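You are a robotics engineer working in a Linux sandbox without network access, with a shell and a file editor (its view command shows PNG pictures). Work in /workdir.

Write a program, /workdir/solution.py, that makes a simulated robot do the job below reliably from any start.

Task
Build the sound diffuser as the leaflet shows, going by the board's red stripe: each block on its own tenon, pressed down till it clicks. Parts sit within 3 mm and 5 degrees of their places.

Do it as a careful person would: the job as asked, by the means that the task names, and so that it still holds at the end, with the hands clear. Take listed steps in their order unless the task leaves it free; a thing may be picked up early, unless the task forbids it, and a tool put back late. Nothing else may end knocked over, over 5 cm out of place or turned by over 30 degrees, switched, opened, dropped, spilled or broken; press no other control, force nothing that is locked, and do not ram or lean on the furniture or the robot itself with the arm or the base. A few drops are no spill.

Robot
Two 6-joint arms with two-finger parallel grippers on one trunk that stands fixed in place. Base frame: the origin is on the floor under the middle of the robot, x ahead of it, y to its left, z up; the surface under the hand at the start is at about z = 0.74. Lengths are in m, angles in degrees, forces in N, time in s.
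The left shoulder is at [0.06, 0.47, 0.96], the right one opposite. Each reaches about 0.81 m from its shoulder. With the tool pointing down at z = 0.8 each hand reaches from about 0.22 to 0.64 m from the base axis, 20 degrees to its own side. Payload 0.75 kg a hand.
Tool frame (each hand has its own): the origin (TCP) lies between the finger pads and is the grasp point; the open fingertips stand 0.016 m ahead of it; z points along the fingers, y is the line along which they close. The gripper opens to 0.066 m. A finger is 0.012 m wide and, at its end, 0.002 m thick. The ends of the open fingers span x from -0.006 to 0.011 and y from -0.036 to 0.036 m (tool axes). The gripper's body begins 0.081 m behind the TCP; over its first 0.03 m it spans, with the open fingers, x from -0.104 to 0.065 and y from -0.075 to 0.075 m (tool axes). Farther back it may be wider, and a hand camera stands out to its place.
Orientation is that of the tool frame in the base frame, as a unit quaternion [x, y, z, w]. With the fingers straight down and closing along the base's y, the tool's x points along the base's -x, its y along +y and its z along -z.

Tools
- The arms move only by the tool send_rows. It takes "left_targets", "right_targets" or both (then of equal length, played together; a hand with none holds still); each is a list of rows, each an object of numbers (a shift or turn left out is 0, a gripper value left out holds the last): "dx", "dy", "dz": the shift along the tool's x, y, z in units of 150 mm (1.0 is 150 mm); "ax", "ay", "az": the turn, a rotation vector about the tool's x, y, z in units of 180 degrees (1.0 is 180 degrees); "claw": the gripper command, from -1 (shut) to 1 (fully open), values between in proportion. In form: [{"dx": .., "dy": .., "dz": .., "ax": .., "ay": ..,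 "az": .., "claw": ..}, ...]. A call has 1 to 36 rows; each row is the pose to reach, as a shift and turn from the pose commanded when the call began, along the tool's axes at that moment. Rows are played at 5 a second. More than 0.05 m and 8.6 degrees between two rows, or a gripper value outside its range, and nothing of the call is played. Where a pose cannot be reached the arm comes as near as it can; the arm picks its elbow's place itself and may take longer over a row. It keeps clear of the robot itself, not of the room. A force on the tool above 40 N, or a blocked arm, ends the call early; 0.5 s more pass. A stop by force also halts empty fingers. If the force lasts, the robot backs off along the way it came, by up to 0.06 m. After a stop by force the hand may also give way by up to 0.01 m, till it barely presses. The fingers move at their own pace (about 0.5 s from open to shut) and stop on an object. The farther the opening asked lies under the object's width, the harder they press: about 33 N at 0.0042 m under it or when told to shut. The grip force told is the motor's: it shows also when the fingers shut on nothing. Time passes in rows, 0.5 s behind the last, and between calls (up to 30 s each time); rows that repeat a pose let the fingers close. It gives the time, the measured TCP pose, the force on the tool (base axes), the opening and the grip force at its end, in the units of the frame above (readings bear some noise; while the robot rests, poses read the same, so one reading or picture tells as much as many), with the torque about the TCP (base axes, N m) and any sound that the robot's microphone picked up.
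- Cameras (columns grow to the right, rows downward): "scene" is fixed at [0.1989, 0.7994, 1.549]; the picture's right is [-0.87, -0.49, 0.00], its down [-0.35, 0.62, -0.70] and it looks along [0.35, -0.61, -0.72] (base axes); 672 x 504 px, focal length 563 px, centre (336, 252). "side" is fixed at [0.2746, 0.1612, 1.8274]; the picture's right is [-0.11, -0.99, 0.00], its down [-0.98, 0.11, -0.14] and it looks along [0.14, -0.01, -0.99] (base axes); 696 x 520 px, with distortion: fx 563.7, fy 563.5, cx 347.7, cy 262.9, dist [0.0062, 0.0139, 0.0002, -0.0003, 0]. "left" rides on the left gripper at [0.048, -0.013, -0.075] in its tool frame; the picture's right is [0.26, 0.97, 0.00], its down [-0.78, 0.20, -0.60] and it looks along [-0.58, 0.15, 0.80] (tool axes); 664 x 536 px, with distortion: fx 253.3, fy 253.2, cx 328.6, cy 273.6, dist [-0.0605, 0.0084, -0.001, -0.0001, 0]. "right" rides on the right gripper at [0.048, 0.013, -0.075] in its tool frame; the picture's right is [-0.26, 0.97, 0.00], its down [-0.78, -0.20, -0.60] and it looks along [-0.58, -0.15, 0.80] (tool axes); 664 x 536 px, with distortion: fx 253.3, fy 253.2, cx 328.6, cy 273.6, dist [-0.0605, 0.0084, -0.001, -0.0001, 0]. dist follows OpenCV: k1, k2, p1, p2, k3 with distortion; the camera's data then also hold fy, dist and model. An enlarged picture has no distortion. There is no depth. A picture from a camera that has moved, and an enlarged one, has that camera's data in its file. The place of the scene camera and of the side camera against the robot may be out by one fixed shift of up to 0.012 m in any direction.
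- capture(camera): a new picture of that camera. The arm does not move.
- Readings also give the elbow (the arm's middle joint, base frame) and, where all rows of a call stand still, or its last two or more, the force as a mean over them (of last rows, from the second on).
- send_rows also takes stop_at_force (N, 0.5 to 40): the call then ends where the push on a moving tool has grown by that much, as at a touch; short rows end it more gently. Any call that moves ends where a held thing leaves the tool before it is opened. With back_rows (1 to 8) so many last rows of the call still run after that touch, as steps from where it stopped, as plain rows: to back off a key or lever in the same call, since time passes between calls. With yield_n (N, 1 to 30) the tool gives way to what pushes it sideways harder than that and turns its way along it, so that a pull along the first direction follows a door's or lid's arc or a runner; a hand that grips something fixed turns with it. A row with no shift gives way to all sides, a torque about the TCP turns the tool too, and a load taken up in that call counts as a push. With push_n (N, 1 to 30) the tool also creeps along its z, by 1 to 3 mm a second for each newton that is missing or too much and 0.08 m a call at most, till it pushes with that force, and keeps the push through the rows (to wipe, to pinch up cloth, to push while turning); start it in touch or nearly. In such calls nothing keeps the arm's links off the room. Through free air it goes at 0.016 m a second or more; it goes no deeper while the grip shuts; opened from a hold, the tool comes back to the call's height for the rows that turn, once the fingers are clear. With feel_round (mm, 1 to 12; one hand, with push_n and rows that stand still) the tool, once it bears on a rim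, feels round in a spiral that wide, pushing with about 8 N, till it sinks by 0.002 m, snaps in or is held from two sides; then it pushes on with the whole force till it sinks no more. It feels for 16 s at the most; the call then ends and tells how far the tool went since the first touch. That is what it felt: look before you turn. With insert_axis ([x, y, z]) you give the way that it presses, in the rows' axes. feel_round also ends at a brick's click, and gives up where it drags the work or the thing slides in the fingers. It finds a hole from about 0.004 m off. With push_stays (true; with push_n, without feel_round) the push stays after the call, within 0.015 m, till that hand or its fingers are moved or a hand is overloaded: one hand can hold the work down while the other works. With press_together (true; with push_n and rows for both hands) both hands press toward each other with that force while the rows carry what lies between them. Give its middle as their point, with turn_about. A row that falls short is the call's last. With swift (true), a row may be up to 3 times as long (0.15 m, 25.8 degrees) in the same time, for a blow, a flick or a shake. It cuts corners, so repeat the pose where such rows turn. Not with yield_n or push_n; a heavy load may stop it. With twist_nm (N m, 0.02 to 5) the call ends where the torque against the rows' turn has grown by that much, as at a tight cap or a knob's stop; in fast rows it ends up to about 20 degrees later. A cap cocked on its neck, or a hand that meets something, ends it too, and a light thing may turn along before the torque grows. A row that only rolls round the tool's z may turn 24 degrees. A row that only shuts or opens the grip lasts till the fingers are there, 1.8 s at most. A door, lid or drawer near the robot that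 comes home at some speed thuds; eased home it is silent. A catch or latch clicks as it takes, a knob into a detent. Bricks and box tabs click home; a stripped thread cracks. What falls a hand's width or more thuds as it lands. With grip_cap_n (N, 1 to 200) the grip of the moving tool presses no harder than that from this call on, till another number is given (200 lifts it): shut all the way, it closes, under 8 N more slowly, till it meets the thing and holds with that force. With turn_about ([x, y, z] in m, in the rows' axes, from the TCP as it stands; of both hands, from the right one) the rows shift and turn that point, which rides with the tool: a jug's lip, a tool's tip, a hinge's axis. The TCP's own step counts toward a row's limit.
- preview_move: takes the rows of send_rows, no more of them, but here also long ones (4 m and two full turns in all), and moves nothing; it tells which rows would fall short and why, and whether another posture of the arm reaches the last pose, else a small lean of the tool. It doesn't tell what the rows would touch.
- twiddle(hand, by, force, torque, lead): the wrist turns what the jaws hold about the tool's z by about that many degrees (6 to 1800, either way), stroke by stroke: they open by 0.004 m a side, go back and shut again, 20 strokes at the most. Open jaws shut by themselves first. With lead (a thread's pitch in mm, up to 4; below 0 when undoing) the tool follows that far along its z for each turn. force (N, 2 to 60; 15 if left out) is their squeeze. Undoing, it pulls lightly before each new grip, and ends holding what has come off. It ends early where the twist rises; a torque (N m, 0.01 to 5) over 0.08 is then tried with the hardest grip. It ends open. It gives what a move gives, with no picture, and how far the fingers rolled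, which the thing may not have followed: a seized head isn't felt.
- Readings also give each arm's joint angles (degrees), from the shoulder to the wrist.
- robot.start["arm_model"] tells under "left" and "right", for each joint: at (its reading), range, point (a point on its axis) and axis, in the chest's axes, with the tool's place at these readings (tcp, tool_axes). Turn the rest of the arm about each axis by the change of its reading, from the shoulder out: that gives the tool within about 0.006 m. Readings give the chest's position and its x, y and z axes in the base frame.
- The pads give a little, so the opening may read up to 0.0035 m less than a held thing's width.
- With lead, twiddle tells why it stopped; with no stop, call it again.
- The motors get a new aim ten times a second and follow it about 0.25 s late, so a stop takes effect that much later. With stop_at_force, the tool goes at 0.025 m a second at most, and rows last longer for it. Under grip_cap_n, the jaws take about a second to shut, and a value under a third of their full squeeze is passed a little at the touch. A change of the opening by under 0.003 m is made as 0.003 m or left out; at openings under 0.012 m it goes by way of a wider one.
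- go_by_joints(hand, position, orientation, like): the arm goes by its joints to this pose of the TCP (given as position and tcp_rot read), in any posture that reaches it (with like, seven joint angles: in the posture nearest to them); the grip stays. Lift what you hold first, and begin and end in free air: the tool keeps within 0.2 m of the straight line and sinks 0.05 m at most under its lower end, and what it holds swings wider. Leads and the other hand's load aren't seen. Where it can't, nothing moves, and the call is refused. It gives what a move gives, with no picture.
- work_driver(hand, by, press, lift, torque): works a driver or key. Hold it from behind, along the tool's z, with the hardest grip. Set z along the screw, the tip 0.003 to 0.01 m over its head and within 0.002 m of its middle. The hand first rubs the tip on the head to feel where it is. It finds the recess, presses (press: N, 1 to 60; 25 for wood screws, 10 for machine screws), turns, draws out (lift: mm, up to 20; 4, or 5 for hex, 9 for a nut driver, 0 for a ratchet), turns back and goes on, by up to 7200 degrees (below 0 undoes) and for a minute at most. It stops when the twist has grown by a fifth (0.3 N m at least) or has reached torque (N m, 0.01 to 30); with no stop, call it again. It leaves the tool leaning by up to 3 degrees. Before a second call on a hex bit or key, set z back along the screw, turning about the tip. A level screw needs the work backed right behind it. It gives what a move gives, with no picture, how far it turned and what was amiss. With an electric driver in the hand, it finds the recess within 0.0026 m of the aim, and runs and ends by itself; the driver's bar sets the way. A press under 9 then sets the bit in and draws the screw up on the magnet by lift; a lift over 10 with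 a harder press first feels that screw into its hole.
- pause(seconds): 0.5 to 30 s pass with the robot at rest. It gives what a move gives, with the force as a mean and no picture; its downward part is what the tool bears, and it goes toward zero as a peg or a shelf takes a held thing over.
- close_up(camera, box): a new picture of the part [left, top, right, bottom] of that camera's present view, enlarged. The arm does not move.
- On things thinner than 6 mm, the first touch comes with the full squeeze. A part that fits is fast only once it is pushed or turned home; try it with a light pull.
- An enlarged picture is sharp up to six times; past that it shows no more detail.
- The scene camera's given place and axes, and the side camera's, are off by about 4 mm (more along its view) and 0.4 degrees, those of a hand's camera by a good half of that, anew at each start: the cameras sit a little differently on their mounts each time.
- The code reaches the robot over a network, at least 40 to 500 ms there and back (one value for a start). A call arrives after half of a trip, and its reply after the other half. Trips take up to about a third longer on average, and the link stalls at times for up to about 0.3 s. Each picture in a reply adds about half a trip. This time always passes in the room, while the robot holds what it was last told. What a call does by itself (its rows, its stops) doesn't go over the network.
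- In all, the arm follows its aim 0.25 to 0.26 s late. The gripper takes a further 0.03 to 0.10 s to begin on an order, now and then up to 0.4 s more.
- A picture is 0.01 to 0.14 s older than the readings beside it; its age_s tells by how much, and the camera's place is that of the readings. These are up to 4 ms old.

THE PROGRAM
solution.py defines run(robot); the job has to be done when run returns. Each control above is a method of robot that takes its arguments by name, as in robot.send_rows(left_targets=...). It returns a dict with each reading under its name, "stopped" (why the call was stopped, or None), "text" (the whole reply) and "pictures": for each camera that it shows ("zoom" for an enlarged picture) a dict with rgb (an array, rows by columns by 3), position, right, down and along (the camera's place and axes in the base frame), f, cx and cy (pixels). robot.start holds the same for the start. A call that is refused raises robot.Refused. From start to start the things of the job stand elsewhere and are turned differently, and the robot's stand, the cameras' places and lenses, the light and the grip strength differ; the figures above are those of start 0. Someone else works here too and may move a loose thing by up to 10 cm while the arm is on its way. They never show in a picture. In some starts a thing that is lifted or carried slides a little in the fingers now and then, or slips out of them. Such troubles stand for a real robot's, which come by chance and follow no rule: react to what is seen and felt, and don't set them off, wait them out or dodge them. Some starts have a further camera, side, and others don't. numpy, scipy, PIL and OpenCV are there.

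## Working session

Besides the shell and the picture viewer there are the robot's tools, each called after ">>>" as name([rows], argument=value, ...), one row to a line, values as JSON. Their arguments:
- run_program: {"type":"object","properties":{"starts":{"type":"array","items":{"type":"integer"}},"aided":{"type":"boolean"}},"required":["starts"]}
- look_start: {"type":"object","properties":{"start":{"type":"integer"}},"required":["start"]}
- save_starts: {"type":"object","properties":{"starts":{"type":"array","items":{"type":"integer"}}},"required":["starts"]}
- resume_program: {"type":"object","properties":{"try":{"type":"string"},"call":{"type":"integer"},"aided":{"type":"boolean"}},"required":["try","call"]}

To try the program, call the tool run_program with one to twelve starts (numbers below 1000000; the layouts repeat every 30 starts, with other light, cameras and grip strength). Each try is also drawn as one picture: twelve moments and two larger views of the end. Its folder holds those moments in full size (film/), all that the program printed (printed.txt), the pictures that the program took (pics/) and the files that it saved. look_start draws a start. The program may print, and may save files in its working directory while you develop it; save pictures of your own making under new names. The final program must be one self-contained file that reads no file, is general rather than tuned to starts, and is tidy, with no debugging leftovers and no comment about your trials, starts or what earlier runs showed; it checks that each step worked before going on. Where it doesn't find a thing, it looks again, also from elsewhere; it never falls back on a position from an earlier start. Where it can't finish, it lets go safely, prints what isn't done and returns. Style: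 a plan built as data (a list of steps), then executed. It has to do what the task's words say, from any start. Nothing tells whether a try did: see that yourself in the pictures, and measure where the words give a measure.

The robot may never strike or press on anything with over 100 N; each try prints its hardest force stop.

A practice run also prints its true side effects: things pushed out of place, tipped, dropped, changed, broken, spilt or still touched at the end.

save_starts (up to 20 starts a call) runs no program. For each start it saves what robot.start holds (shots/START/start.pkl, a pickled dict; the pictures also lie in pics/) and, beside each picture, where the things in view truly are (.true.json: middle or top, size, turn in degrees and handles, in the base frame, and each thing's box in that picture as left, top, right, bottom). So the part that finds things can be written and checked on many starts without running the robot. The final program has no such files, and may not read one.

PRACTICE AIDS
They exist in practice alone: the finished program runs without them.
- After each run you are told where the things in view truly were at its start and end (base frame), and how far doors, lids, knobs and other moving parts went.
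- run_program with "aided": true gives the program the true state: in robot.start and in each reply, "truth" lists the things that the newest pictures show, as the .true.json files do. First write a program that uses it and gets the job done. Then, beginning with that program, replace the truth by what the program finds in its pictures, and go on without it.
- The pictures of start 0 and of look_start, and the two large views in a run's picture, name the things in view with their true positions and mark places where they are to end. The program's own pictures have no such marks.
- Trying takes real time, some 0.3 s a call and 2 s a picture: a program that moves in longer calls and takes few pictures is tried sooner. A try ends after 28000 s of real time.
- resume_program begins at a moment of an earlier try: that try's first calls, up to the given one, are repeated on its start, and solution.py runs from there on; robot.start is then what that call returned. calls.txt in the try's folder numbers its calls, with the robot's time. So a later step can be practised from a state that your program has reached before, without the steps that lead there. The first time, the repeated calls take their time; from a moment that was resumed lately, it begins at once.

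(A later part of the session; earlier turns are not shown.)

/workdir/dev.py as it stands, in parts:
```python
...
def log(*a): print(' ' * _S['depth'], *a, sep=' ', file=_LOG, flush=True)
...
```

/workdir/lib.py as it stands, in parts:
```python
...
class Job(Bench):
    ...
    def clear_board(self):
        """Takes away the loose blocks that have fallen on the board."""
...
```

>>> run_program(starts=[60,61,62,63,64,65,66,67,68,69,70,71])

```text
start 60: the program ran to its end; ended at 1421 s after 1039 calls; force stops 0; side effects: none; picture: runs/032_start60/film.png
truly, at the start (base frame, m): diffuser board middle [0.535, 0.196, 0.756], turned -94.0 degrees; low block middle [0.462, 0.524, 0.756], turned -88.0 degrees; low block middle [0.47, -0.023, 0.756], turned -90.0 degrees; low block middle [0.465, 0.449, 0.756], turned -88.0 degrees; low block middle [0.353, -0.107, 0.752], turned -79.0 degrees; low block middle [0.468, 0.378, 0.756], turned -88.0 degrees; short block middle [0.455, -0.182, 0.761], turned 48.0 degrees; short block middle [0.529, 0.525, 0.768], turned -88.0 degrees; short block middle [0.537, -0.025, 0.768], turned -90.0 degrees; short block middle [0.532, 0.454, 0.768], turned -88.0 degrees; medium block middle [0.537, -0.094, 0.78], turned -90.0 degrees; medium block middle [0.535, 0.382, 0.78], turned -88.0 degrees; medium block middle [0.537, -0.167, 0.78], turned -90.0 degrees; medium block middle [0.596, 0.528, 0.78], turned -88.0 degrees; medium block middle [0.604, -0.025, 0.78], turned -90.0 degrees; tall block middle [0.599, 0.458, 0.792], turned -88.0 degrees
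truly, at the end (base frame, m): diffuser board middle [0.333, 0.209, 0.756], turned -94.0 degrees; low block middle [0.408, 0.13, 0.774], turned -94.0 degrees; low block middle [0.265, 0.214, 0.774], turned -94.0 degrees; low block middle [0.381, 0.28, 0.774], turned -94.0 degrees; low block middle [0.3, 0.174, 0.774], turned -94.0 degrees; low block middle [0.342, 0.246, 0.774], turned -94.0 degrees; short block middle [0.344, 0.283, 0.786], turned -4.0 degrees; short block middle [0.413, 0.204, 0.786], turned -94.0 degrees; short block middle [0.268, 0.251, 0.786], turned -4.0 degrees; short block middle [0.371, 0.133, 0.786], turned -94.0 degrees; medium block middle [0.418, 0.278, 0.798], turned -5.0 degrees; medium block middle [0.376, 0.206, 0.798], turned -95.0 degrees; medium block middle [0.305, 0.248, 0.798], turned -94.0 degrees; medium block middle [0.337, 0.172, 0.798], turned 86.0 degrees; medium block middle [0.26, 0.14, 0.798], turned -4.0 degrees; tall block middle [0.411, 0.167, 0.81], turned 176.0 degrees
fit the teal block in row 1, column 3: the teal block is not where it was
fit the teal block in row 5, column 2: INJECTED drop
fit the teal block in row 5, column 2: the fingers did not close on the teal block's flanks
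fit the orange block in row 2, column 3: INJECTED drop
fit the orange block in row 3, column 4: INJECTED drop
fit the orange block in row 4, column 2: INJECTED drop
All blocks are fitted and have clicked.

start 61: the program ran to its end; ended at 1910 s after 1099 calls; force stops 0; side effects: none; picture: runs/032_start61/film.png
truly, at the start (base frame, m): diffuser board middle [0.502, 0.136, 0.756], turned 179.0 degrees; low block middle [0.461, 0.479, 0.756], turned -89.0 degrees; low block middle [0.47, -0.073, 0.756], turned -90.0 degrees; low block middle [0.461, 0.405, 0.756], turned -89.0 degrees; low block middle [0.337, -0.173, 0.752], turned 173.0 degrees; low block middle [0.462, 0.333, 0.756], turned -89.0 degrees; short block middle [0.381, -0.258, 0.757], turned -92.0 degrees; short block middle [0.528, 0.479, 0.768], turned -89.0 degrees; short block middle [0.537, -0.075, 0.768], turned -90.0 degrees; short block middle [0.528, 0.408, 0.768], turned -89.0 degrees; medium block middle [0.537, -0.144, 0.78], turned -90.0 degrees; medium block middle [0.529, 0.336, 0.78], turned -89.0 degrees; medium block middle [0.537, -0.217, 0.78], turned -90.0 degrees; medium block middle [0.595, 0.479, 0.78], turned -89.0 degrees; medium block middle [0.604, -0.075, 0.78], turned -90.0 degrees; tall block middle [0.595, 0.409, 0.792], turned -89.0 degrees
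truly, at the end (base frame, m): diffuser board middle [0.309, 0.162, 0.756], turned 178.0 degrees; low block middle [0.232, 0.084, 0.774], turned 88.0 degrees; low block middle [0.311, 0.23, 0.774], turned -3.0 degrees; low block middle [0.381, 0.116, 0.774], turned 178.0 degrees; low block middle [0.273, 0.194, 0.774], turned 88.0 degrees; low block middle [0.345, 0.154, 0.774], turned 178.0 degrees; short block middle [0.382, 0.153, 0.786], turned -2.0 degrees; short block middle [0.306, 0.082, 0.786], turned 178.0 degrees; short block middle [0.348, 0.228, 0.786], turned -2.0 degrees; short block middle [0.233, 0.121, 0.786], turned 87.0 degrees; medium block middle [0.271, 0.157, 0.798], turned -93.0 degrees; medium block middle [0.38, 0.079, 0.798], turned 178.0 degrees; medium block middle [0.347, 0.191, 0.798], turned -1.0 degrees; medium block middle [0.307, 0.119, 0.798], turned 88.0 degrees; medium block middle [0.237, 0.232, 0.798], turned -2.0 degrees; tall block middle [0.269, 0.083, 0.81], turned -92.0 degrees
fit the teal block in row 3, column 1: the teal block is not where it was
fit the black block in row 3, column 5: INJECTED drop
All blocks are fitted and have clicked.

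start 62: the program ran to its end; ended at 2028 s after 1374 calls; force stops 2, the hardest at 53 N; side effects: none; picture: runs/032_start62/film.png
truly, at the start (base frame, m): diffuser board middle [0.568, 0.128, 0.756], turned 92.0 degrees; low block middle [0.456, 0.495, 0.756], turned -94.0 degrees; low block middle [0.47, -0.073, 0.756], turned -90.0 degrees; low block middle [0.451, 0.42, 0.756], turned -94.0 degrees; low block middle [0.342, -0.135, 0.752], turned -29.0 degrees; low block middle [0.445, 0.349, 0.756], turned -94.0 degrees; short block middle [0.397, -0.24, 0.757], turned 71.0 degrees; short block middle [0.523, 0.488, 0.768], turned -94.0 degrees; short block middle [0.537, -0.075, 0.768], turned -90.0 degrees; short block middle [0.518, 0.417, 0.768], turned -94.0 degrees; medium block middle [0.537, -0.144, 0.78], turned -90.0 degrees; medium block middle [0.512, 0.345, 0.78], turned -94.0 degrees; medium block middle [0.537, -0.217, 0.78], turned -90.0 degrees; medium block middle [0.59, 0.482, 0.78], turned -94.0 degrees; medium block middle [0.604, -0.075, 0.78], turned -90.0 degrees; tall block middle [0.584, 0.412, 0.792], turned -94.0 degrees
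truly, at the end (base frame, m): diffuser board middle [0.317, 0.174, 0.756], turned 93.0 degrees; low block middle [0.234, 0.244, 0.774], turned 93.0 degrees; low block middle [0.385, 0.177, 0.774], turned 3.0 degrees; low block middle [0.278, 0.098, 0.774], turned -177.0 degrees; low block middle [0.346, 0.212, 0.774], turned 3.0 degrees; low block middle [0.313, 0.137, 0.774], turned -87.0 degrees; short block middle [0.315, 0.1, 0.786], turned -87.0 degrees; short block middle [0.237, 0.17, 0.786], turned 93.0 degrees; short block middle [0.387, 0.14, 0.786], turned 3.0 degrees; short block middle [0.271, 0.246, 0.786], turned 92.0 degrees; medium block middle [0.274, 0.172, 0.798], turned 3.0 degrees; medium block middle [0.381, 0.251, 0.798], turned -178.0 degrees; medium block middle [0.309, 0.211, 0.798], turned 3.0 degrees; medium block middle [0.241, 0.096, 0.798], turned 94.0 degrees; medium block middle [0.35, 0.139, 0.798], turned 3.0 degrees; tall block middle [0.235, 0.207, 0.81], turned -177.0 degrees
fit the cream block in row 3, column 2: INJECTED drop
fit the teal block in row 1, column 3: the teal block is not where it was
fit the teal block in row 2, column 5: INJECTED drop
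fit the teal block in row 5, column 2: INJECTED drop
fit the orange block in row 1, column 1: INJECTED drop
fit the orange block in row 1, column 1: stopped in row 7 (left hand): the force on the tool passed its limit at 47 N (the readings are from after the stop); the commanded pose is now the measured one
fit the orange block in row 1, column 1: stopped in row 4 (left hand): the force on the tool passed its limit at 53 N (the readings are from after the stop); the commanded pose is now the measured one
fit the orange block in row 1, column 1: the fingers did not close on the orange block's flanks
fit the orange block in row 2, column 3: the orange block is not where it was
fit the orange block in row 2, column 3: stopped in row 7 (left hand): the held thing left the tool; the commanded pose is now the measured one
fit the orange block in row 2, column 3: the orange block is not where it was
fit the orange block in row 2, column 3: the orange block is not where it was
fit the orange block in row 5, column 5: no orange block is in sight
fit the orange block in row 5, column 5: the orange block is not where it was
fit the orange block in row 5, column 5: the orange block is not where it was
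fit the orange block in row 5, column 5: INJECTED drop
fit the orange block in row 5, column 5: no orange block is in sight
fit the black block in row 3, column 5: the black block is not where it was
All blocks are fitted and have clicked.

start 63: the program ran to its end; ended at 1081 s after 869 calls; force stops 0; side effects: none; picture: runs/032_start63/film.png
truly, at the start (base frame, m): diffuser board middle [0.561, 0.236, 0.756], turned 106.0 degrees; low block middle [0.451, 0.585, 0.756], turned -91.0 degrees; low block middle [0.457, 0.017, 0.756], turned -90.0 degrees; low block middle [0.449, 0.51, 0.756], turned -91.0 degrees; low block middle [0.383, -0.113, 0.752], turned 155.0 degrees; low block middle [0.448, 0.439, 0.756], turned -91.0 degrees; short block middle [0.458, -0.128, 0.768], turned -90.0 degrees; short block middle [0.517, 0.582, 0.768], turned -91.0 degrees; short block middle [0.524, 0.015, 0.768], turned -90.0 degrees; short block middle [0.516, 0.511, 0.768], turned -91.0 degrees; medium block middle [0.524, -0.054, 0.78], turned -90.0 degrees; medium block middle [0.515, 0.439, 0.78], turned -91.0 degrees; medium block middle [0.525, -0.127, 0.78], turned -90.0 degrees; medium block middle [0.584, 0.58, 0.78], turned -91.0 degrees; medium block middle [0.591, 0.016, 0.78], turned -90.0 degrees; tall block middle [0.583, 0.51, 0.792], turned -91.0 degrees
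truly, at the end (base frame, m): diffuser board middle [0.366, 0.222, 0.756], turned 108.0 degrees; low block middle [0.268, 0.268, 0.774], turned 108.0 degrees; low block middle [0.372, 0.185, 0.774], turned -72.0 degrees; low block middle [0.431, 0.242, 0.774], turned 18.0 degrees; low block middle [0.385, 0.266, 0.774], turned -162.0 degrees; low block middle [0.348, 0.138, 0.774], turned -72.0 degrees; short block middle [0.383, 0.149, 0.786], turned -72.0 degrees; short block middle [0.29, 0.197, 0.786], turned -162.0 degrees; short block middle [0.442, 0.207, 0.786], turned 108.0 degrees; short block middle [0.303, 0.279, 0.786], turned -73.0 degrees; medium block middle [0.349, 0.255, 0.798], turned 18.0 degrees; medium block middle [0.313, 0.127, 0.798], turned -162.0 degrees; medium block middle [0.407, 0.196, 0.798], turned -73.0 degrees; medium block middle [0.325, 0.209, 0.798], turned -72.0 degrees; medium block middle [0.409, 0.313, 0.798], turned 18.0 degrees; tall block middle [0.279, 0.233, 0.81], turned 108.0 degrees
fit the cream block in row 2, column 1: INJECTED drop
All blocks are fitted and have clicked.

start 64: the program ran to its end; ended at 1803 s after 1115 calls; force stops 0; side effects: none; picture: runs/032_start64/film.png
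truly, at the start (base frame, m): diffuser board middle [0.511, 0.171, 0.756], turned -90.0 degrees; low block middle [0.442, 0.506, 0.756], turned -85.0 degrees; low block middle [0.455, -0.016, 0.756], turned -88.0 degrees; low block middle [0.449, 0.432, 0.756], turned -85.0 degrees; low block middle [0.442, -0.107, 0.756], turned 91.0 degrees; low block middle [0.455, 0.361, 0.756], turned -85.0 degrees; short block middle [0.389, -0.14, 0.757], turned 112.0 degrees; short block middle [0.509, 0.511, 0.768], turned -85.0 degrees; short block middle [0.522, -0.015, 0.768], turned -88.0 degrees; short block middle [0.515, 0.44, 0.768], turned -85.0 degrees; medium block middle [0.524, -0.084, 0.78], turned -88.0 degrees; medium block middle [0.522, 0.368, 0.78], turned -85.0 degrees; medium block middle [0.527, -0.157, 0.78], turned -88.0 degrees; medium block middle [0.576, 0.516, 0.78], turned -85.0 degrees; medium block middle [0.589, -0.013, 0.78], turned -88.0 degrees; tall block middle [0.582, 0.446, 0.792], turned -85.0 degrees
truly, at the end (base frame, m): diffuser board middle [0.327, 0.182, 0.756], turned -90.0 degrees; low block middle [0.407, 0.108, 0.774], turned -90.0 degrees; low block middle [0.333, 0.219, 0.774], turned -90.0 degrees; low block middle [0.296, 0.146, 0.774], turned 90.0 degrees; low block middle [0.259, 0.183, 0.774], turned -90.0 degrees; low block middle [0.37, 0.256, 0.774], turned -1.0 degrees; short block middle [0.333, 0.256, 0.786], turned 90.0 degrees; short block middle [0.407, 0.182, 0.786], turned -90.0 degrees; short block middle [0.259, 0.22, 0.786], turned 180.0 degrees; short block middle [0.37, 0.108, 0.786], turned -91.0 degrees; medium block middle [0.333, 0.145, 0.798], turned -90.0 degrees; medium block middle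 [0.407, 0.256, 0.798], turned -90.0 degrees; medium block middle [0.296, 0.22, 0.798], turned -90.0 degrees; medium block middle [0.37, 0.182, 0.798], turned 180.0 degrees; medium block middle [0.259, 0.109, 0.798], turned 180.0 degrees; tall block middle [0.407, 0.145, 0.81], turned 0.0 degrees
draw the board into reach: the board is not where it was
fit the cream block in row 2, column 1: INJECTED drop
fit the cream block in row 2, column 1: INJECTED drop
fit the cream block in row 2, column 1: the cream block is not where it was
fit the cream block in row 2, column 1: the cream block is not where it was
fit the cream block in row 2, column 1: the cream block is not where it was
fit the cream block in row 4, column 4: INJECTED drop
fit the cream block in row 4, column 4: INJECTED drop
fit the cream block in row 4, column 4: INJECTED drop
fit the black block in row 5, column 1: stopped in row 4 (right hand): the held thing left the tool; the commanded pose is now the measured one
All blocks are fitted and have clicked.

start 65: the program ran to its end; ended at 1517 s after 1133 calls; force stops 0; side effects: none; picture: runs/032_start65/film.png
truly, at the start (base frame, m): diffuser board middle [0.557, 0.129, 0.756], turned -86.0 degrees; low block middle [0.449, 0.487, 0.756], turned -91.0 degrees; low block middle [0.47, -0.073, 0.756], turned -90.0 degrees; low block middle [0.448, 0.412, 0.756], turned -91.0 degrees; low block middle [0.336, -0.211, 0.752], turned 63.0 degrees; low block middle [0.447, 0.341, 0.756], turned -91.0 degrees; short block middle [0.264, -0.22, 0.757], turned -103.0 degrees; short block middle [0.516, 0.485, 0.768], turned -91.0 degrees; short block middle [0.537, -0.075, 0.768], turned -90.0 degrees; short block middle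 [0.515, 0.414, 0.768], turned -91.0 degrees; medium block middle [0.537, -0.144, 0.78], turned -90.0 degrees; medium block middle [0.514, 0.342, 0.78], turned -91.0 degrees; medium block middle [0.537, -0.217, 0.78], turned -90.0 degrees; medium block middle [0.583, 0.483, 0.78], turned -91.0 degrees; medium block middle [0.604, -0.075, 0.78], turned -90.0 degrees; tall block middle [0.582, 0.413, 0.792], turned -91.0 degrees
truly, at the end (base frame, m): diffuser board middle [0.322, 0.161, 0.756], turned -85.0 degrees; low block middle [0.408, 0.095, 0.774], turned -85.0 degrees; low block middle [0.254, 0.155, 0.774], turned -85.0 degrees; low block middle [0.358, 0.239, 0.774], turned -85.0 degrees; low block middle [0.294, 0.122, 0.774], turned 95.0 degrees; low block middle [0.325, 0.199, 0.774], turned -85.0 degrees; short block middle [0.371, 0.092, 0.786], turned -174.0 degrees; short block middle [0.402, 0.169, 0.786], turned -175.0 degrees; short block middle [0.251, 0.192, 0.786], turned -84.0 degrees; short block middle [0.321, 0.236, 0.786], turned -84.0 degrees; medium block middle [0.288, 0.195, 0.798], turned -85.0 degrees; medium block middle [0.365, 0.165, 0.798], turned 95.0 degrees; medium block middle [0.331, 0.125, 0.798], turned -84.0 degrees; medium block middle [0.395, 0.242, 0.798], turned -175.0 degrees; medium block middle [0.261, 0.081, 0.798], turned 5.0 degrees; tall block middle [0.405, 0.132, 0.81], turned -85.0 degrees
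fit the cream block in row 4, column 4: INJECTED drop
fit the teal block in row 2, column 5: INJECTED drop
fit the teal block in row 2, column 5: INJECTED drop
fit the teal block in row 5, column 2: INJECTED drop
fit the orange block in row 1, column 1: the block does not go down into its place
fit the orange block in row 1, column 1: INJECTED drop
All blocks are fitted and have clicked.

start 66: the program ran to its end; ended at 1445 s after 1042 calls; force stops 0; side effects: none; picture: runs/032_start66/film.png
truly, at the start (base frame, m): diffuser board middle [0.57, 0.232, 0.756], turned 102.0 degrees; low block middle [0.47, 0.585, 0.756], turned -91.0 degrees; low block middle [0.47, 0.027, 0.756], turned -90.0 degrees; low block middle [0.469, 0.51, 0.756], turned -91.0 degrees; low block middle [0.47, -0.045, 0.756], turned -90.0 degrees; low block middle [0.468, 0.439, 0.756], turned -91.0 degrees; short block middle [0.304, -0.068, 0.757], turned -98.0 degrees; short block middle [0.537, 0.583, 0.768], turned -91.0 degrees; short block middle [0.537, 0.025, 0.768], turned -90.0 degrees; short block middle [0.536, 0.512, 0.768], turned -91.0 degrees; medium block middle [0.537, -0.044, 0.78], turned -90.0 degrees; medium block middle [0.535, 0.44, 0.78], turned -91.0 degrees; medium block middle [0.537, -0.117, 0.78], turned -90.0 degrees; medium block middle [0.604, 0.582, 0.78], turned -91.0 degrees; medium block middle [0.604, 0.025, 0.78], turned -90.0 degrees; tall block middle [0.603, 0.512, 0.792], turned -91.0 degrees
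truly, at the end (base frame, m): diffuser board middle [0.376, 0.233, 0.756], turned 104.0 degrees; low block middle [0.281, 0.286, 0.774], turned 104.0 degrees; low block middle [0.398, 0.276, 0.774], turned -76.0 degrees; low block middle [0.352, 0.151, 0.774], turned -166.0 degrees; low block middle [0.442, 0.249, 0.774], turned 14.0 degrees; low block middle [0.379, 0.195, 0.774], turned -166.0 degrees; short block middle [0.388, 0.16, 0.786], turned 14.0 degrees; short block middle [0.317, 0.295, 0.786], turned -76.0 degrees; short block middle [0.451, 0.213, 0.786], turned -166.0 degrees; short block middle [0.299, 0.214, 0.786], turned -166.0 degrees; medium block middle [0.335, 0.223, 0.798], turned 13.0 degrees; medium block middle [0.415, 0.204, 0.798], turned 104.0 degrees; medium block middle [0.362, 0.267, 0.798], turned 14.0 degrees; medium block middle [0.316, 0.142, 0.798], turned -76.0 degrees; medium block middle [0.425, 0.321, 0.798], turned 13.0 degrees; tall block middle [0.343, 0.187, 0.81], turned -166.0 degrees
fit the cream block in row 2, column 1: the cream block is not where it was
fit the cream block in row 5, column 3: INJECTED drop
fit the teal block in row 5, column 2: INJECTED drop
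fit the teal block in row 5, column 2: the teal block is not where it was
fit the teal block in row 5, column 2: the teal block is not where it was
fit the orange block in row 1, column 1: INJECTED drop
fit the orange block in row 4, column 2: INJECTED drop
All blocks are fitted and have clicked.

start 67: the program ran to its end; ended at 3837 s after 2026 calls; force stops 0; side effects: none; picture: runs/032_start67/film.png
truly, at the start (base frame, m): diffuser board middle [0.561, 0.319, 0.756], turned -84.0 degrees; low block middle [0.447, 0.687, 0.756], turned -93.0 degrees; low block middle [0.47, 0.127, 0.756], turned -90.0 degrees; low block middle [0.444, 0.612, 0.756], turned -93.0 degrees; low block middle [0.388, 0.028, 0.752], turned 143.0 degrees; low block middle [0.44, 0.541, 0.756], turned -93.0 degrees; short block middle [0.329, 0.043, 0.757], turned -93.0 degrees; short block middle [0.514, 0.682, 0.768], turned -93.0 degrees; short block middle [0.537, 0.125, 0.768], turned -90.0 degrees; short block middle [0.511, 0.611, 0.768], turned -93.0 degrees; medium block middle [0.537, 0.056, 0.78], turned -90.0 degrees; medium block middle [0.507, 0.539, 0.78], turned -93.0 degrees; medium block middle [0.537, -0.017, 0.78], turned -90.0 degrees; medium block middle [0.581, 0.678, 0.78], turned -93.0 degrees; medium block middle [0.604, 0.125, 0.78], turned -90.0 degrees; tall block middle [0.578, 0.608, 0.792], turned -93.0 degrees
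truly, at the end (base frame, m): diffuser board middle [0.33, 0.296, 0.756], turned -86.0 degrees; low block middle [0.262, 0.292, 0.774], turned 94.0 degrees; low block middle [0.333, 0.333, 0.774], turned -177.0 degrees; low block middle [0.414, 0.228, 0.774], turned -86.0 degrees; low block middle [0.301, 0.257, 0.774], turned 5.0 degrees; low block middle [0.368, 0.373, 0.774], turned -86.0 degrees; short block middle [0.331, 0.37, 0.786], turned 4.0 degrees; short block middle [0.409, 0.301, 0.786], turned -177.0 degrees; short block middle [0.377, 0.225, 0.786], turned -87.0 degrees; short block middle [0.259, 0.329, 0.786], turned 4.0 degrees; medium block middle [0.338, 0.26, 0.798], turned -86.0 degrees; medium block middle [0.405, 0.375, 0.798], turned 4.0 degrees; medium block middle [0.296, 0.331, 0.798], turned -86.0 degrees; medium block middle [0.373, 0.299, 0.798], turned -86.0 degrees; medium block middle [0.267, 0.218, 0.798], turned -176.0 degrees; tall block middle [0.37, 0.336, 0.81], turned -86.0 degrees
fit the teal block in row 1, column 3: INJECTED drop
fit the teal block in row 5, column 2: no teal block is in sight
fit the teal block in row 5, column 2: INJECTED drop
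fit the orange block in row 1, column 1: INJECTED drop
fit the orange block in row 5, column 5: INJECTED drop
fit the black block in row 1, column 4: stopped in row 4 (left hand): the held thing left the tool; the commanded pose is now the measured one
fit the black block in row 5, column 1: INJECTED drop
fit the black block in row 5, column 1: no black block is in sight
fit the black block in row 5, column 1: no black block is in sight
fit the black block in row 5, column 1: no black block is in sight
fit the black block in row 5, column 1: a block that has fallen on the board cannot be taken off
fit the black block in row 5, column 1: no black block is in sight
fit the black block in row 5, column 1: no black block is in sight
fit the black block in row 5, column 1: the black block is not where it was
Not done: fit the black block in row 5, column 1; check the finished diffuser

start 68: the program ran to its end; ended at 1687 s after 1263 calls; force stops 0; side effects: none; picture: runs/032_start68/film.png
truly, at the start (base frame, m): diffuser board middle [0.515, 0.218, 0.756], turned -93.0 degrees; low block middle [0.44, 0.557, 0.756], turned -91.0 degrees; low block middle [0.47, 0.027, 0.756], turned -90.0 degrees; low block middle [0.439, 0.483, 0.756], turned -91.0 degrees; low block middle [0.321, -0.062, 0.752], turned -123.0 degrees; low block middle [0.438, 0.411, 0.756], turned -91.0 degrees; short block middle [0.466, -0.14, 0.761], turned 4.0 degrees; short block middle [0.507, 0.555, 0.768], turned -91.0 degrees; short block middle [0.537, 0.025, 0.768], turned -90.0 degrees; short block middle [0.506, 0.484, 0.768], turned -91.0 degrees; medium block middle [0.537, -0.044, 0.78], turned -90.0 degrees; medium block middle [0.505, 0.412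, 0.78], turned -91.0 degrees; medium block middle [0.537, -0.117, 0.78], turned -90.0 degrees; medium block middle [0.574, 0.554, 0.78], turned -91.0 degrees; medium block middle [0.604, 0.025, 0.78], turned -90.0 degrees; tall block middle [0.573, 0.484, 0.792], turned -91.0 degrees
truly, at the end (base frame, m): diffuser board middle [0.36, 0.227, 0.756], turned -93.0 degrees; low block middle [0.437, 0.15, 0.774], turned -93.0 degrees; low block middle [0.292, 0.23, 0.774], turned -2.0 degrees; low block middle [0.406, 0.299, 0.774], turned -92.0 degrees; low block middle [0.327, 0.192, 0.774], turned 178.0 degrees; low block middle [0.368, 0.264, 0.774], turned -3.0 degrees; short block middle [0.294, 0.267, 0.786], turned -3.0 degrees; short block middle [0.44, 0.224, 0.786], turned -93.0 degrees; short block middle [0.369, 0.301, 0.786], turned -92.0 degrees; short block middle [0.4, 0.152, 0.786], turned -93.0 degrees; medium block middle [0.443, 0.298, 0.798], turned 87.0 degrees; medium block middle [0.289, 0.157, 0.798], turned 179.0 degrees; medium block middle [0.403, 0.226, 0.798], turned -3.0 degrees; medium block middle [0.331, 0.266, 0.798], turned -93.0 degrees; medium block middle [0.364, 0.19, 0.798], turned 177.0 degrees; tall block middle [0.438, 0.187, 0.81], turned -92.0 degrees
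fit the cream block in row 4, column 4: the cream block is not where it was
fit the cream block in row 4, column 4: INJECTED drop
fit the teal block in row 3, column 1: INJECTED drop
fit the teal block in row 3, column 1: INJECTED drop
fit the teal block in row 5, column 2: no teal block is in sight
fit the teal block in row 5, column 2: no teal block can be brought within reach
fit the teal block in row 5, column 2: no teal block can be brought within reach
fit the orange block in row 1, column 1: INJECTED drop
fit the orange block in row 1, column 1: INJECTED drop
All blocks are fitted and have clicked.

start 69: the program ran to its end; ended at 983 s after 587 calls; force stops 0; side effects: none; picture: runs/032_start69/film.png
truly, at the start (base frame, m): diffuser board middle [0.559, 0.221, 0.756], turned 103.0 degrees; low block middle [0.441, 0.57, 0.756], turned -87.0 degrees; low block middle [0.47, 0.027, 0.756], turned -90.0 degrees; low block middle [0.445, 0.495, 0.756], turned -87.0 degrees; low block middle [0.47, -0.045, 0.756], turned -90.0 degrees; low block middle [0.449, 0.424, 0.756], turned -87.0 degrees; short block middle [0.282, -0.039, 0.757], turned -38.0 degrees; short block middle [0.508, 0.572, 0.768], turned -87.0 degrees; short block middle [0.537, 0.025, 0.768], turned -90.0 degrees; short block middle [0.512, 0.502, 0.768], turned -87.0 degrees; medium block middle [0.537, -0.044, 0.78], turned -90.0 degrees; medium block middle [0.516, 0.429, 0.78], turned -87.0 degrees; medium block middle [0.537, -0.117, 0.78], turned -90.0 degrees; medium block middle [0.575, 0.576, 0.78], turned -87.0 degrees; medium block middle [0.604, 0.025, 0.78], turned -90.0 degrees; tall block middle [0.579, 0.506, 0.792], turned -87.0 degrees
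truly, at the end (base frame, m): diffuser board middle [0.354, 0.224, 0.756], turned 104.0 degrees; low block middle [0.258, 0.275, 0.774], turned 104.0 degrees; low block middle [0.374, 0.267, 0.774], turned 14.0 degrees; low block middle [0.487, 0.394, 0.766], turned -132.0 degrees; low block middle [0.357, 0.186, 0.774], turned -76.0 degrees; low block middle [0.33, 0.141, 0.774], turned -165.0 degrees; short block middle [0.282, -0.039, 0.757], turned -38.0 degrees; short block middle [0.508, 0.572, 0.768], turned -87.0 degrees; short block middle [0.537, 0.025, 0.768], turned -90.0 degrees; short block middle [0.512, 0.502, 0.768], turned -87.0 degrees; medium block middle [0.537, -0.044, 0.78], turned -90.0 degrees; medium block middle [0.517, 0.295, 0.776], turned -104.0 degrees; medium block middle [0.537, -0.117, 0.78], turned -90.0 degrees; medium block middle [0.575, 0.576, 0.78], turned -87.0 degrees; medium block middle [0.604, 0.025, 0.78], turned -90.0 degrees; tall block middle [0.579, 0.506, 0.792], turned -87.0 degrees
fit the cream block in row 2, column 1: INJECTED drop
fit the cream block in row 2, column 1: a block that has fallen on the board cannot be taken off
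fit the cream block in row 2, column 1: a block that has fallen on the board cannot be taken off
fit the cream block in row 4, column 4: the cream block is not where it was
fit the cream block in row 4, column 4: INJECTED drop
fit the cream block in row 4, column 4: INJECTED drop
fit the cream block in row 5, column 3: no cream block is in sight
fit the cream block in row 5, column 3: the cream block is not where it was
fit the cream block in row 5, column 3: the cream block is not where it was
fit the cream block in row 5, column 3: the cream block is not where it was
fit the cream block in row 5, column 3: the cream block is not where it was
fit the cream block in row 5, column 3: the cream block is not where it was
fit the cream block in row 5, column 3: the cream block is not where it was
fit the cream block in row 5, column 3: the cream block is not where it was
Not done: fit the cream block in row 5, column 3; fit the teal block in row 1, column 3; fit the teal block in row 2, column 5; fit the teal block in row 3, column 1; fit the teal block in row 5, column 2; fit the orange block in row 1, column 1; fit the orange block in row 2, column 3; fit the orange block in row 3, column 4; fit the orange block in row 4, column 2; fit the orange block in row 5, column 5; fit the black block in row 1, column 4; fit the black block in row 2, column 2; fit the black block in row 3, column 5; fit the black block in row 4, column 3; fit the black block in row 5, column 1; check the finished diffuser

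start 70: the program ran to its end; ended at 1482 s after 1095 calls; force stops 0; side effects: none; picture: runs/032_start70/film.png
truly, at the start (base frame, m): diffuser board middle [0.527, 0.225, 0.756], turned 4.0 degrees; low block middle [0.446, 0.577, 0.756], turned -87.0 degrees; low block middle [0.457, 0.005, 0.756], turned -78.0 degrees; low block middle [0.45, 0.502, 0.756], turned -87.0 degrees; low block middle [0.472, -0.066, 0.756], turned -78.0 degrees; low block middle [0.453, 0.431, 0.756], turned -87.0 degrees; short block middle [0.394, -0.152, 0.757], turned -12.0 degrees; short block middle [0.513, 0.579, 0.768], turned -87.0 degrees; short block middle [0.523, 0.017, 0.768], turned -78.0 degrees; short block middle [0.517, 0.508, 0.768], turned -87.0 degrees; medium block middle [0.537, -0.051, 0.78], turned -78.0 degrees; medium block middle [0.52, 0.436, 0.78], turned -87.0 degrees; medium block middle [0.553, -0.122, 0.78], turned -78.0 degrees; medium block middle [0.58, 0.581, 0.78], turned -87.0 degrees; medium block middle [0.589, 0.031, 0.78], turned -78.0 degrees; tall block middle [0.584, 0.511, 0.792], turned -87.0 degrees
truly, at the end (base frame, m): diffuser board middle [0.363, 0.227, 0.756], turned 4.0 degrees; low block middle [0.325, 0.23, 0.774], turned -176.0 degrees; low block middle [0.402, 0.199, 0.774], turned -176.0 degrees; low block middle [0.43, 0.312, 0.774], turned -86.0 degrees; low block middle [0.368, 0.159, 0.774], turned 4.0 degrees; low block middle [0.285, 0.264, 0.774], turned 4.0 degrees; short block middle [0.288, 0.227, 0.786], turned -86.0 degrees; short block middle [0.356, 0.307, 0.786], turned 5.0 degrees; short block middle [0.331, 0.156, 0.786], turned 4.0 degrees; short block middle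 [0.433, 0.275, 0.786], turned -176.0 degrees; medium block middle [0.399, 0.236, 0.798], turned -86.0 degrees; medium block middle [0.283, 0.301, 0.798], turned -176.0 degrees; medium block middle [0.328, 0.193, 0.798], turned 5.0 degrees; medium block middle [0.359, 0.27, 0.798], turned -176.0 degrees; medium block middle [0.441, 0.165, 0.798], turned 4.0 degrees; tall block middle [0.393, 0.309, 0.81], turned -175.0 degrees
fit the teal block in row 1, column 3: INJECTED drop
fit the orange block in row 1, column 1: INJECTED drop
fit the orange block in row 3, column 4: INJECTED drop
fit the orange block in row 5, column 5: stopped in row 7 (left hand): the held thing left the tool; the commanded pose is now the measured one
fit the orange block in row 5, column 5: INJECTED drop
fit the orange block in row 5, column 5: INJECTED drop
All blocks are fitted and have clicked.

start 71: the program ran to its end; ended at 1576 s after 1064 calls; force stops 0; side effects: none; picture: runs/032_start71/film.png
truly, at the start (base frame, m): diffuser board middle [0.525, 0.214, 0.756], turned -83.0 degrees; low block middle [0.438, 0.555, 0.756], turned -88.0 degrees; low block middle [0.47, 0.027, 0.756], turned -90.0 degrees; low block middle [0.441, 0.48, 0.756], turned -88.0 degrees; low block middle [0.47, -0.045, 0.756], turned -90.0 degrees; low block middle [0.444, 0.409, 0.756], turned -88.0 degrees; short block middle [0.387, -0.147, 0.757], turned -124.0 degrees; short block middle [0.505, 0.556, 0.768], turned -88.0 degrees; short block middle [0.537, 0.025, 0.768], turned -90.0 degrees; short block middle [0.508, 0.485, 0.768], turned -88.0 degrees; medium block middle [0.537, -0.044, 0.78], turned -90.0 degrees; medium block middle [0.511, 0.413,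 0.78], turned -88.0 degrees; medium block middle [0.537, -0.117, 0.78], turned -90.0 degrees; medium block middle [0.572, 0.558, 0.78], turned -88.0 degrees; medium block middle [0.604, 0.025, 0.78], turned -90.0 degrees; tall block middle [0.575, 0.488, 0.792], turned -88.0 degrees
truly, at the end (base frame, m): diffuser board middle [0.353, 0.224, 0.756], turned -84.0 degrees; low block middle [0.44, 0.159, 0.774], turned -84.0 degrees; low block middle [0.326, 0.184, 0.774], turned 97.0 degrees; low block middle [0.387, 0.302, 0.774], turned -84.0 degrees; low block middle [0.285, 0.216, 0.774], turned -83.0 degrees; low block middle [0.354, 0.261, 0.774], turned -83.0 degrees; short block middle [0.35, 0.298, 0.786], turned 6.0 degrees; short block middle [0.432, 0.233, 0.786], turned -84.0 degrees; short block middle [0.281, 0.253, 0.786], turned -83.0 degrees; short block middle [0.403, 0.155, 0.786], turned -84.0 degrees; medium block middle [0.318, 0.257, 0.798], turned 6.0 degrees; medium block middle [0.424, 0.306, 0.798], turned -83.0 degrees; medium block middle [0.363, 0.188, 0.798], turned 6.0 degrees; medium block middle [0.395, 0.228, 0.798], turned 96.0 degrees; medium block middle [0.293, 0.143, 0.798], turned 96.0 degrees; tall block middle [0.436, 0.196, 0.81], turned 7.0 degrees
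fit the cream block in row 4, column 4: INJECTED drop
fit the teal block in row 2, column 5: INJECTED drop
fit the teal block in row 3, column 1: the teal block is not where it was
fit the orange block in row 4, column 2: INJECTED drop
fit the black block in row 5, column 1: INJECTED drop
fit the black block in row 5, column 1: the black block is not where it was
fit the black block in row 5, column 1: INJECTED drop
All blocks are fitted and have clicked.
```

```bash
cd /workdir; cat > ev.sh <<'EOF'
#!/bin/sh
# ev.sh run 'pattern' nth lines : events after the nth match
f=$(ls runs/$1*/log.txt); n=$(grep -n "$2" $f | sed -n "$3p" | cut -d: -f1)
tail -n +$n $f | grep -v 'follow_board\|move [lr] \|gauge\|sight_seat\|pass_edge\|bear\|find_blocks -> ()\|!! seat\|!! fit_b\|!! recover\|check_board\|draw_board\|take_stock\|clear_board()\|note_blocks\|press_home\|HEARD\|pick -> True\|    plan_move\|seat_block' | head -$4 | sed 's/ cpu.*//;s/ t[0-9]*$//' | cut -c1-${5:-150}
EOF
chmod +x ev.sh; ./ev.sh 032_start62 DROPPED 4 14; grep -B3 -A1 'STOPPED.*force' runs/032_start62/log.txt | cut -c1-150; echo; ./ev.sh 032_start67 DROPPED 5 30 130
```

```text
   DROPPED orange [[256.8, 88.0, 881.2] y93.0 t179.6]
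 recover() #528
   scrutinise([0.257, 0.088, 0.77]) #535
     find_stray -> (<orange [0.317, 0.167, 0.797] tilt119 m0.83 e0>, 0.4898)
   pick(<orange [0.317, 0.167, 0.797] tilt119 m0.83 e1>, <G left skew0 cost2.7>) #541
    STOPPED stopped in row 7 (left hand): the force on the tool passed its limit at 47 N (the readings are from after the stop); the commanded pose is
    !! pick stopped in row 7 (left hand): the force on the tool passed its limit at 47 N (the readings are from after the stop); the commanded pose is
   !! clear_board stopped in row 7 (left hand): the force on the tool passed its limit at 47 N (the readings are from after the stop); the commanded p
 recover() #548
   pick(<orange [0.317, 0.17, 0.8] tilt115 m0.93 e1>, <G left skew0 cost1.6>) #556
    STOPPED stopped in row 4 (left hand): the force on the tool passed its limit at 53 N (the readings are from after the stop); the commanded pose is
    !! pick stopped in row 4 (left hand): the force on the tool passed its limit at 53 N (the readings are from after the stop); the commanded pose is
   !! clear_board stopped in row 4 (left hand): the force on the tool passed its limit at 53 N (the readings are from after the stop); the commanded p
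 recover() #563
      find_blocks -> () 
     note_blocks -> v544 cream0 teal0 orange5 black5 
    move l [[317.4, 187.1, 865.4] y76.1 t162.5] off[1.7, 0.1, -0.1, 0.0, 0.0, 0.1] F[-8.0, 10.0, 1.0] w66.1 #545
    STOPPED stopped in row 7 (left hand): the force on the tool passed its limit at 47 N (the readings are from after the stop); the commanded pose is
    move l [[317.6, 186.1, 802.8] y75.8 t161.7] off[-0.8, -1.4, 22.5, -0.5, -0.0, -0.6] F[-6.0, 5.0, 2.0] w47.2 #548
--
      find_blocks -> () 
     note_blocks -> v559 cream0 teal0 orange5 black5 
    move l [[319.6, 191.9, 832.6] y-104.4 t171.8] off[0.5, -1.1, -1.8, -0.1, 0.1, 0.2] F[-9.0, 9.0, 3.0] w66.1 #560
    STOPPED stopped in row 4 (left hand): the force on the tool passed its limit at 53 N (the readings are from after the stop); the commanded pose is
    move l [[318.1, 190.6, 798.8] y-103.8 t168.8] off[-4.8, 0.6, 11.4, 1.4, 0.9, -0.9] F[-1.0, 2.0, -9.0] w45.0 #563

   DROPPED black [[332.8, 343.4, 973.8] y-117.5 t179.7]
 recover() #1015
   scrutinise([0.333, 0.343, 0.77]) #1022
     find_stray -> (<black [0.361, 0.323, 0.881] tilt112 m0.22 e0>, 0.2834)
    scrutinise([0.361, 0.323, 0.881], False) #1028
      find_stray -> (<black [0.366, 0.323, 0.89] tilt100 m0.19 e0>, 0.3528)
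   scrutinise([0.337, 0.299, 0.762]) #1034
     find_stray -> (<black [0.422, 0.336, 0.827] tilt69 m0.12 e0>, 0.3944)
    scrutinise([0.422, 0.336, 0.827], False) #1040
      find_stray -> (<black [0.388, 0.319, 0.859] tilt113 m0.20 e0>, 0.3321)
   scrutinise([0.3, 0.33, 0.77]) #1073
     find_stray -> (<black [0.419, 0.329, 0.832] tilt33 m0.17 e0>, 0.2633)
    scrutinise([0.419, 0.329, 0.832], False) #1080
      find_stray -> (<black [0.382, 0.327, 0.874] tilt101 m0.18 e0>, 0.3665)
   scrutinise([0.47, 0.33, 0.77]) #1086
     find_stray -> (<black [0.435, 0.317, 0.781] tilt98 m0.14 e0>, 0.2145)
    scrutinise([0.435, 0.317, 0.781], False) #1092
      find_stray -> (<black [0.393, 0.335, 0.861] tilt47 m0.18 e0>, 0.2253)
   scrutinise([0.3, 0.58, 0.77]) #1098
     find_stray -> (<black [0.354, 0.378, 0.948] tilt163 m0.43 e0>, 0.05894)
   scrutinise([0.3, 0.08, 0.77]) #1104
     find_stray -> (<black [0.188, 0.227, 0.845] tilt108 m0.12 e0>, 0.1869)
   scrutinise([0.47, 0.58, 0.77]) #1110
     find_stray -> (<black [0.294, 0.439, 0.899] tilt79 m0.33 e0>, 0.05833)
   scrutinise([0.62, 0.33, 0.77]) #1116
     find_stray -> (<black [0.448, 0.319, 0.788] tilt53 m0.22 e0>, 0.2604)
    scrutinise([0.448, 0.319, 0.788], False) #1122
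      find_stray -> (<black [0.396, 0.313, 0.853] tilt70 m0.24 e0>, 0.1971)
   scrutinise([0.47, 0.08, 0.77]) #1128
     find_stray -> (<black [0.402, -0.095, 0.932] tilt65 m0.47 e0>, 0.08302)
```

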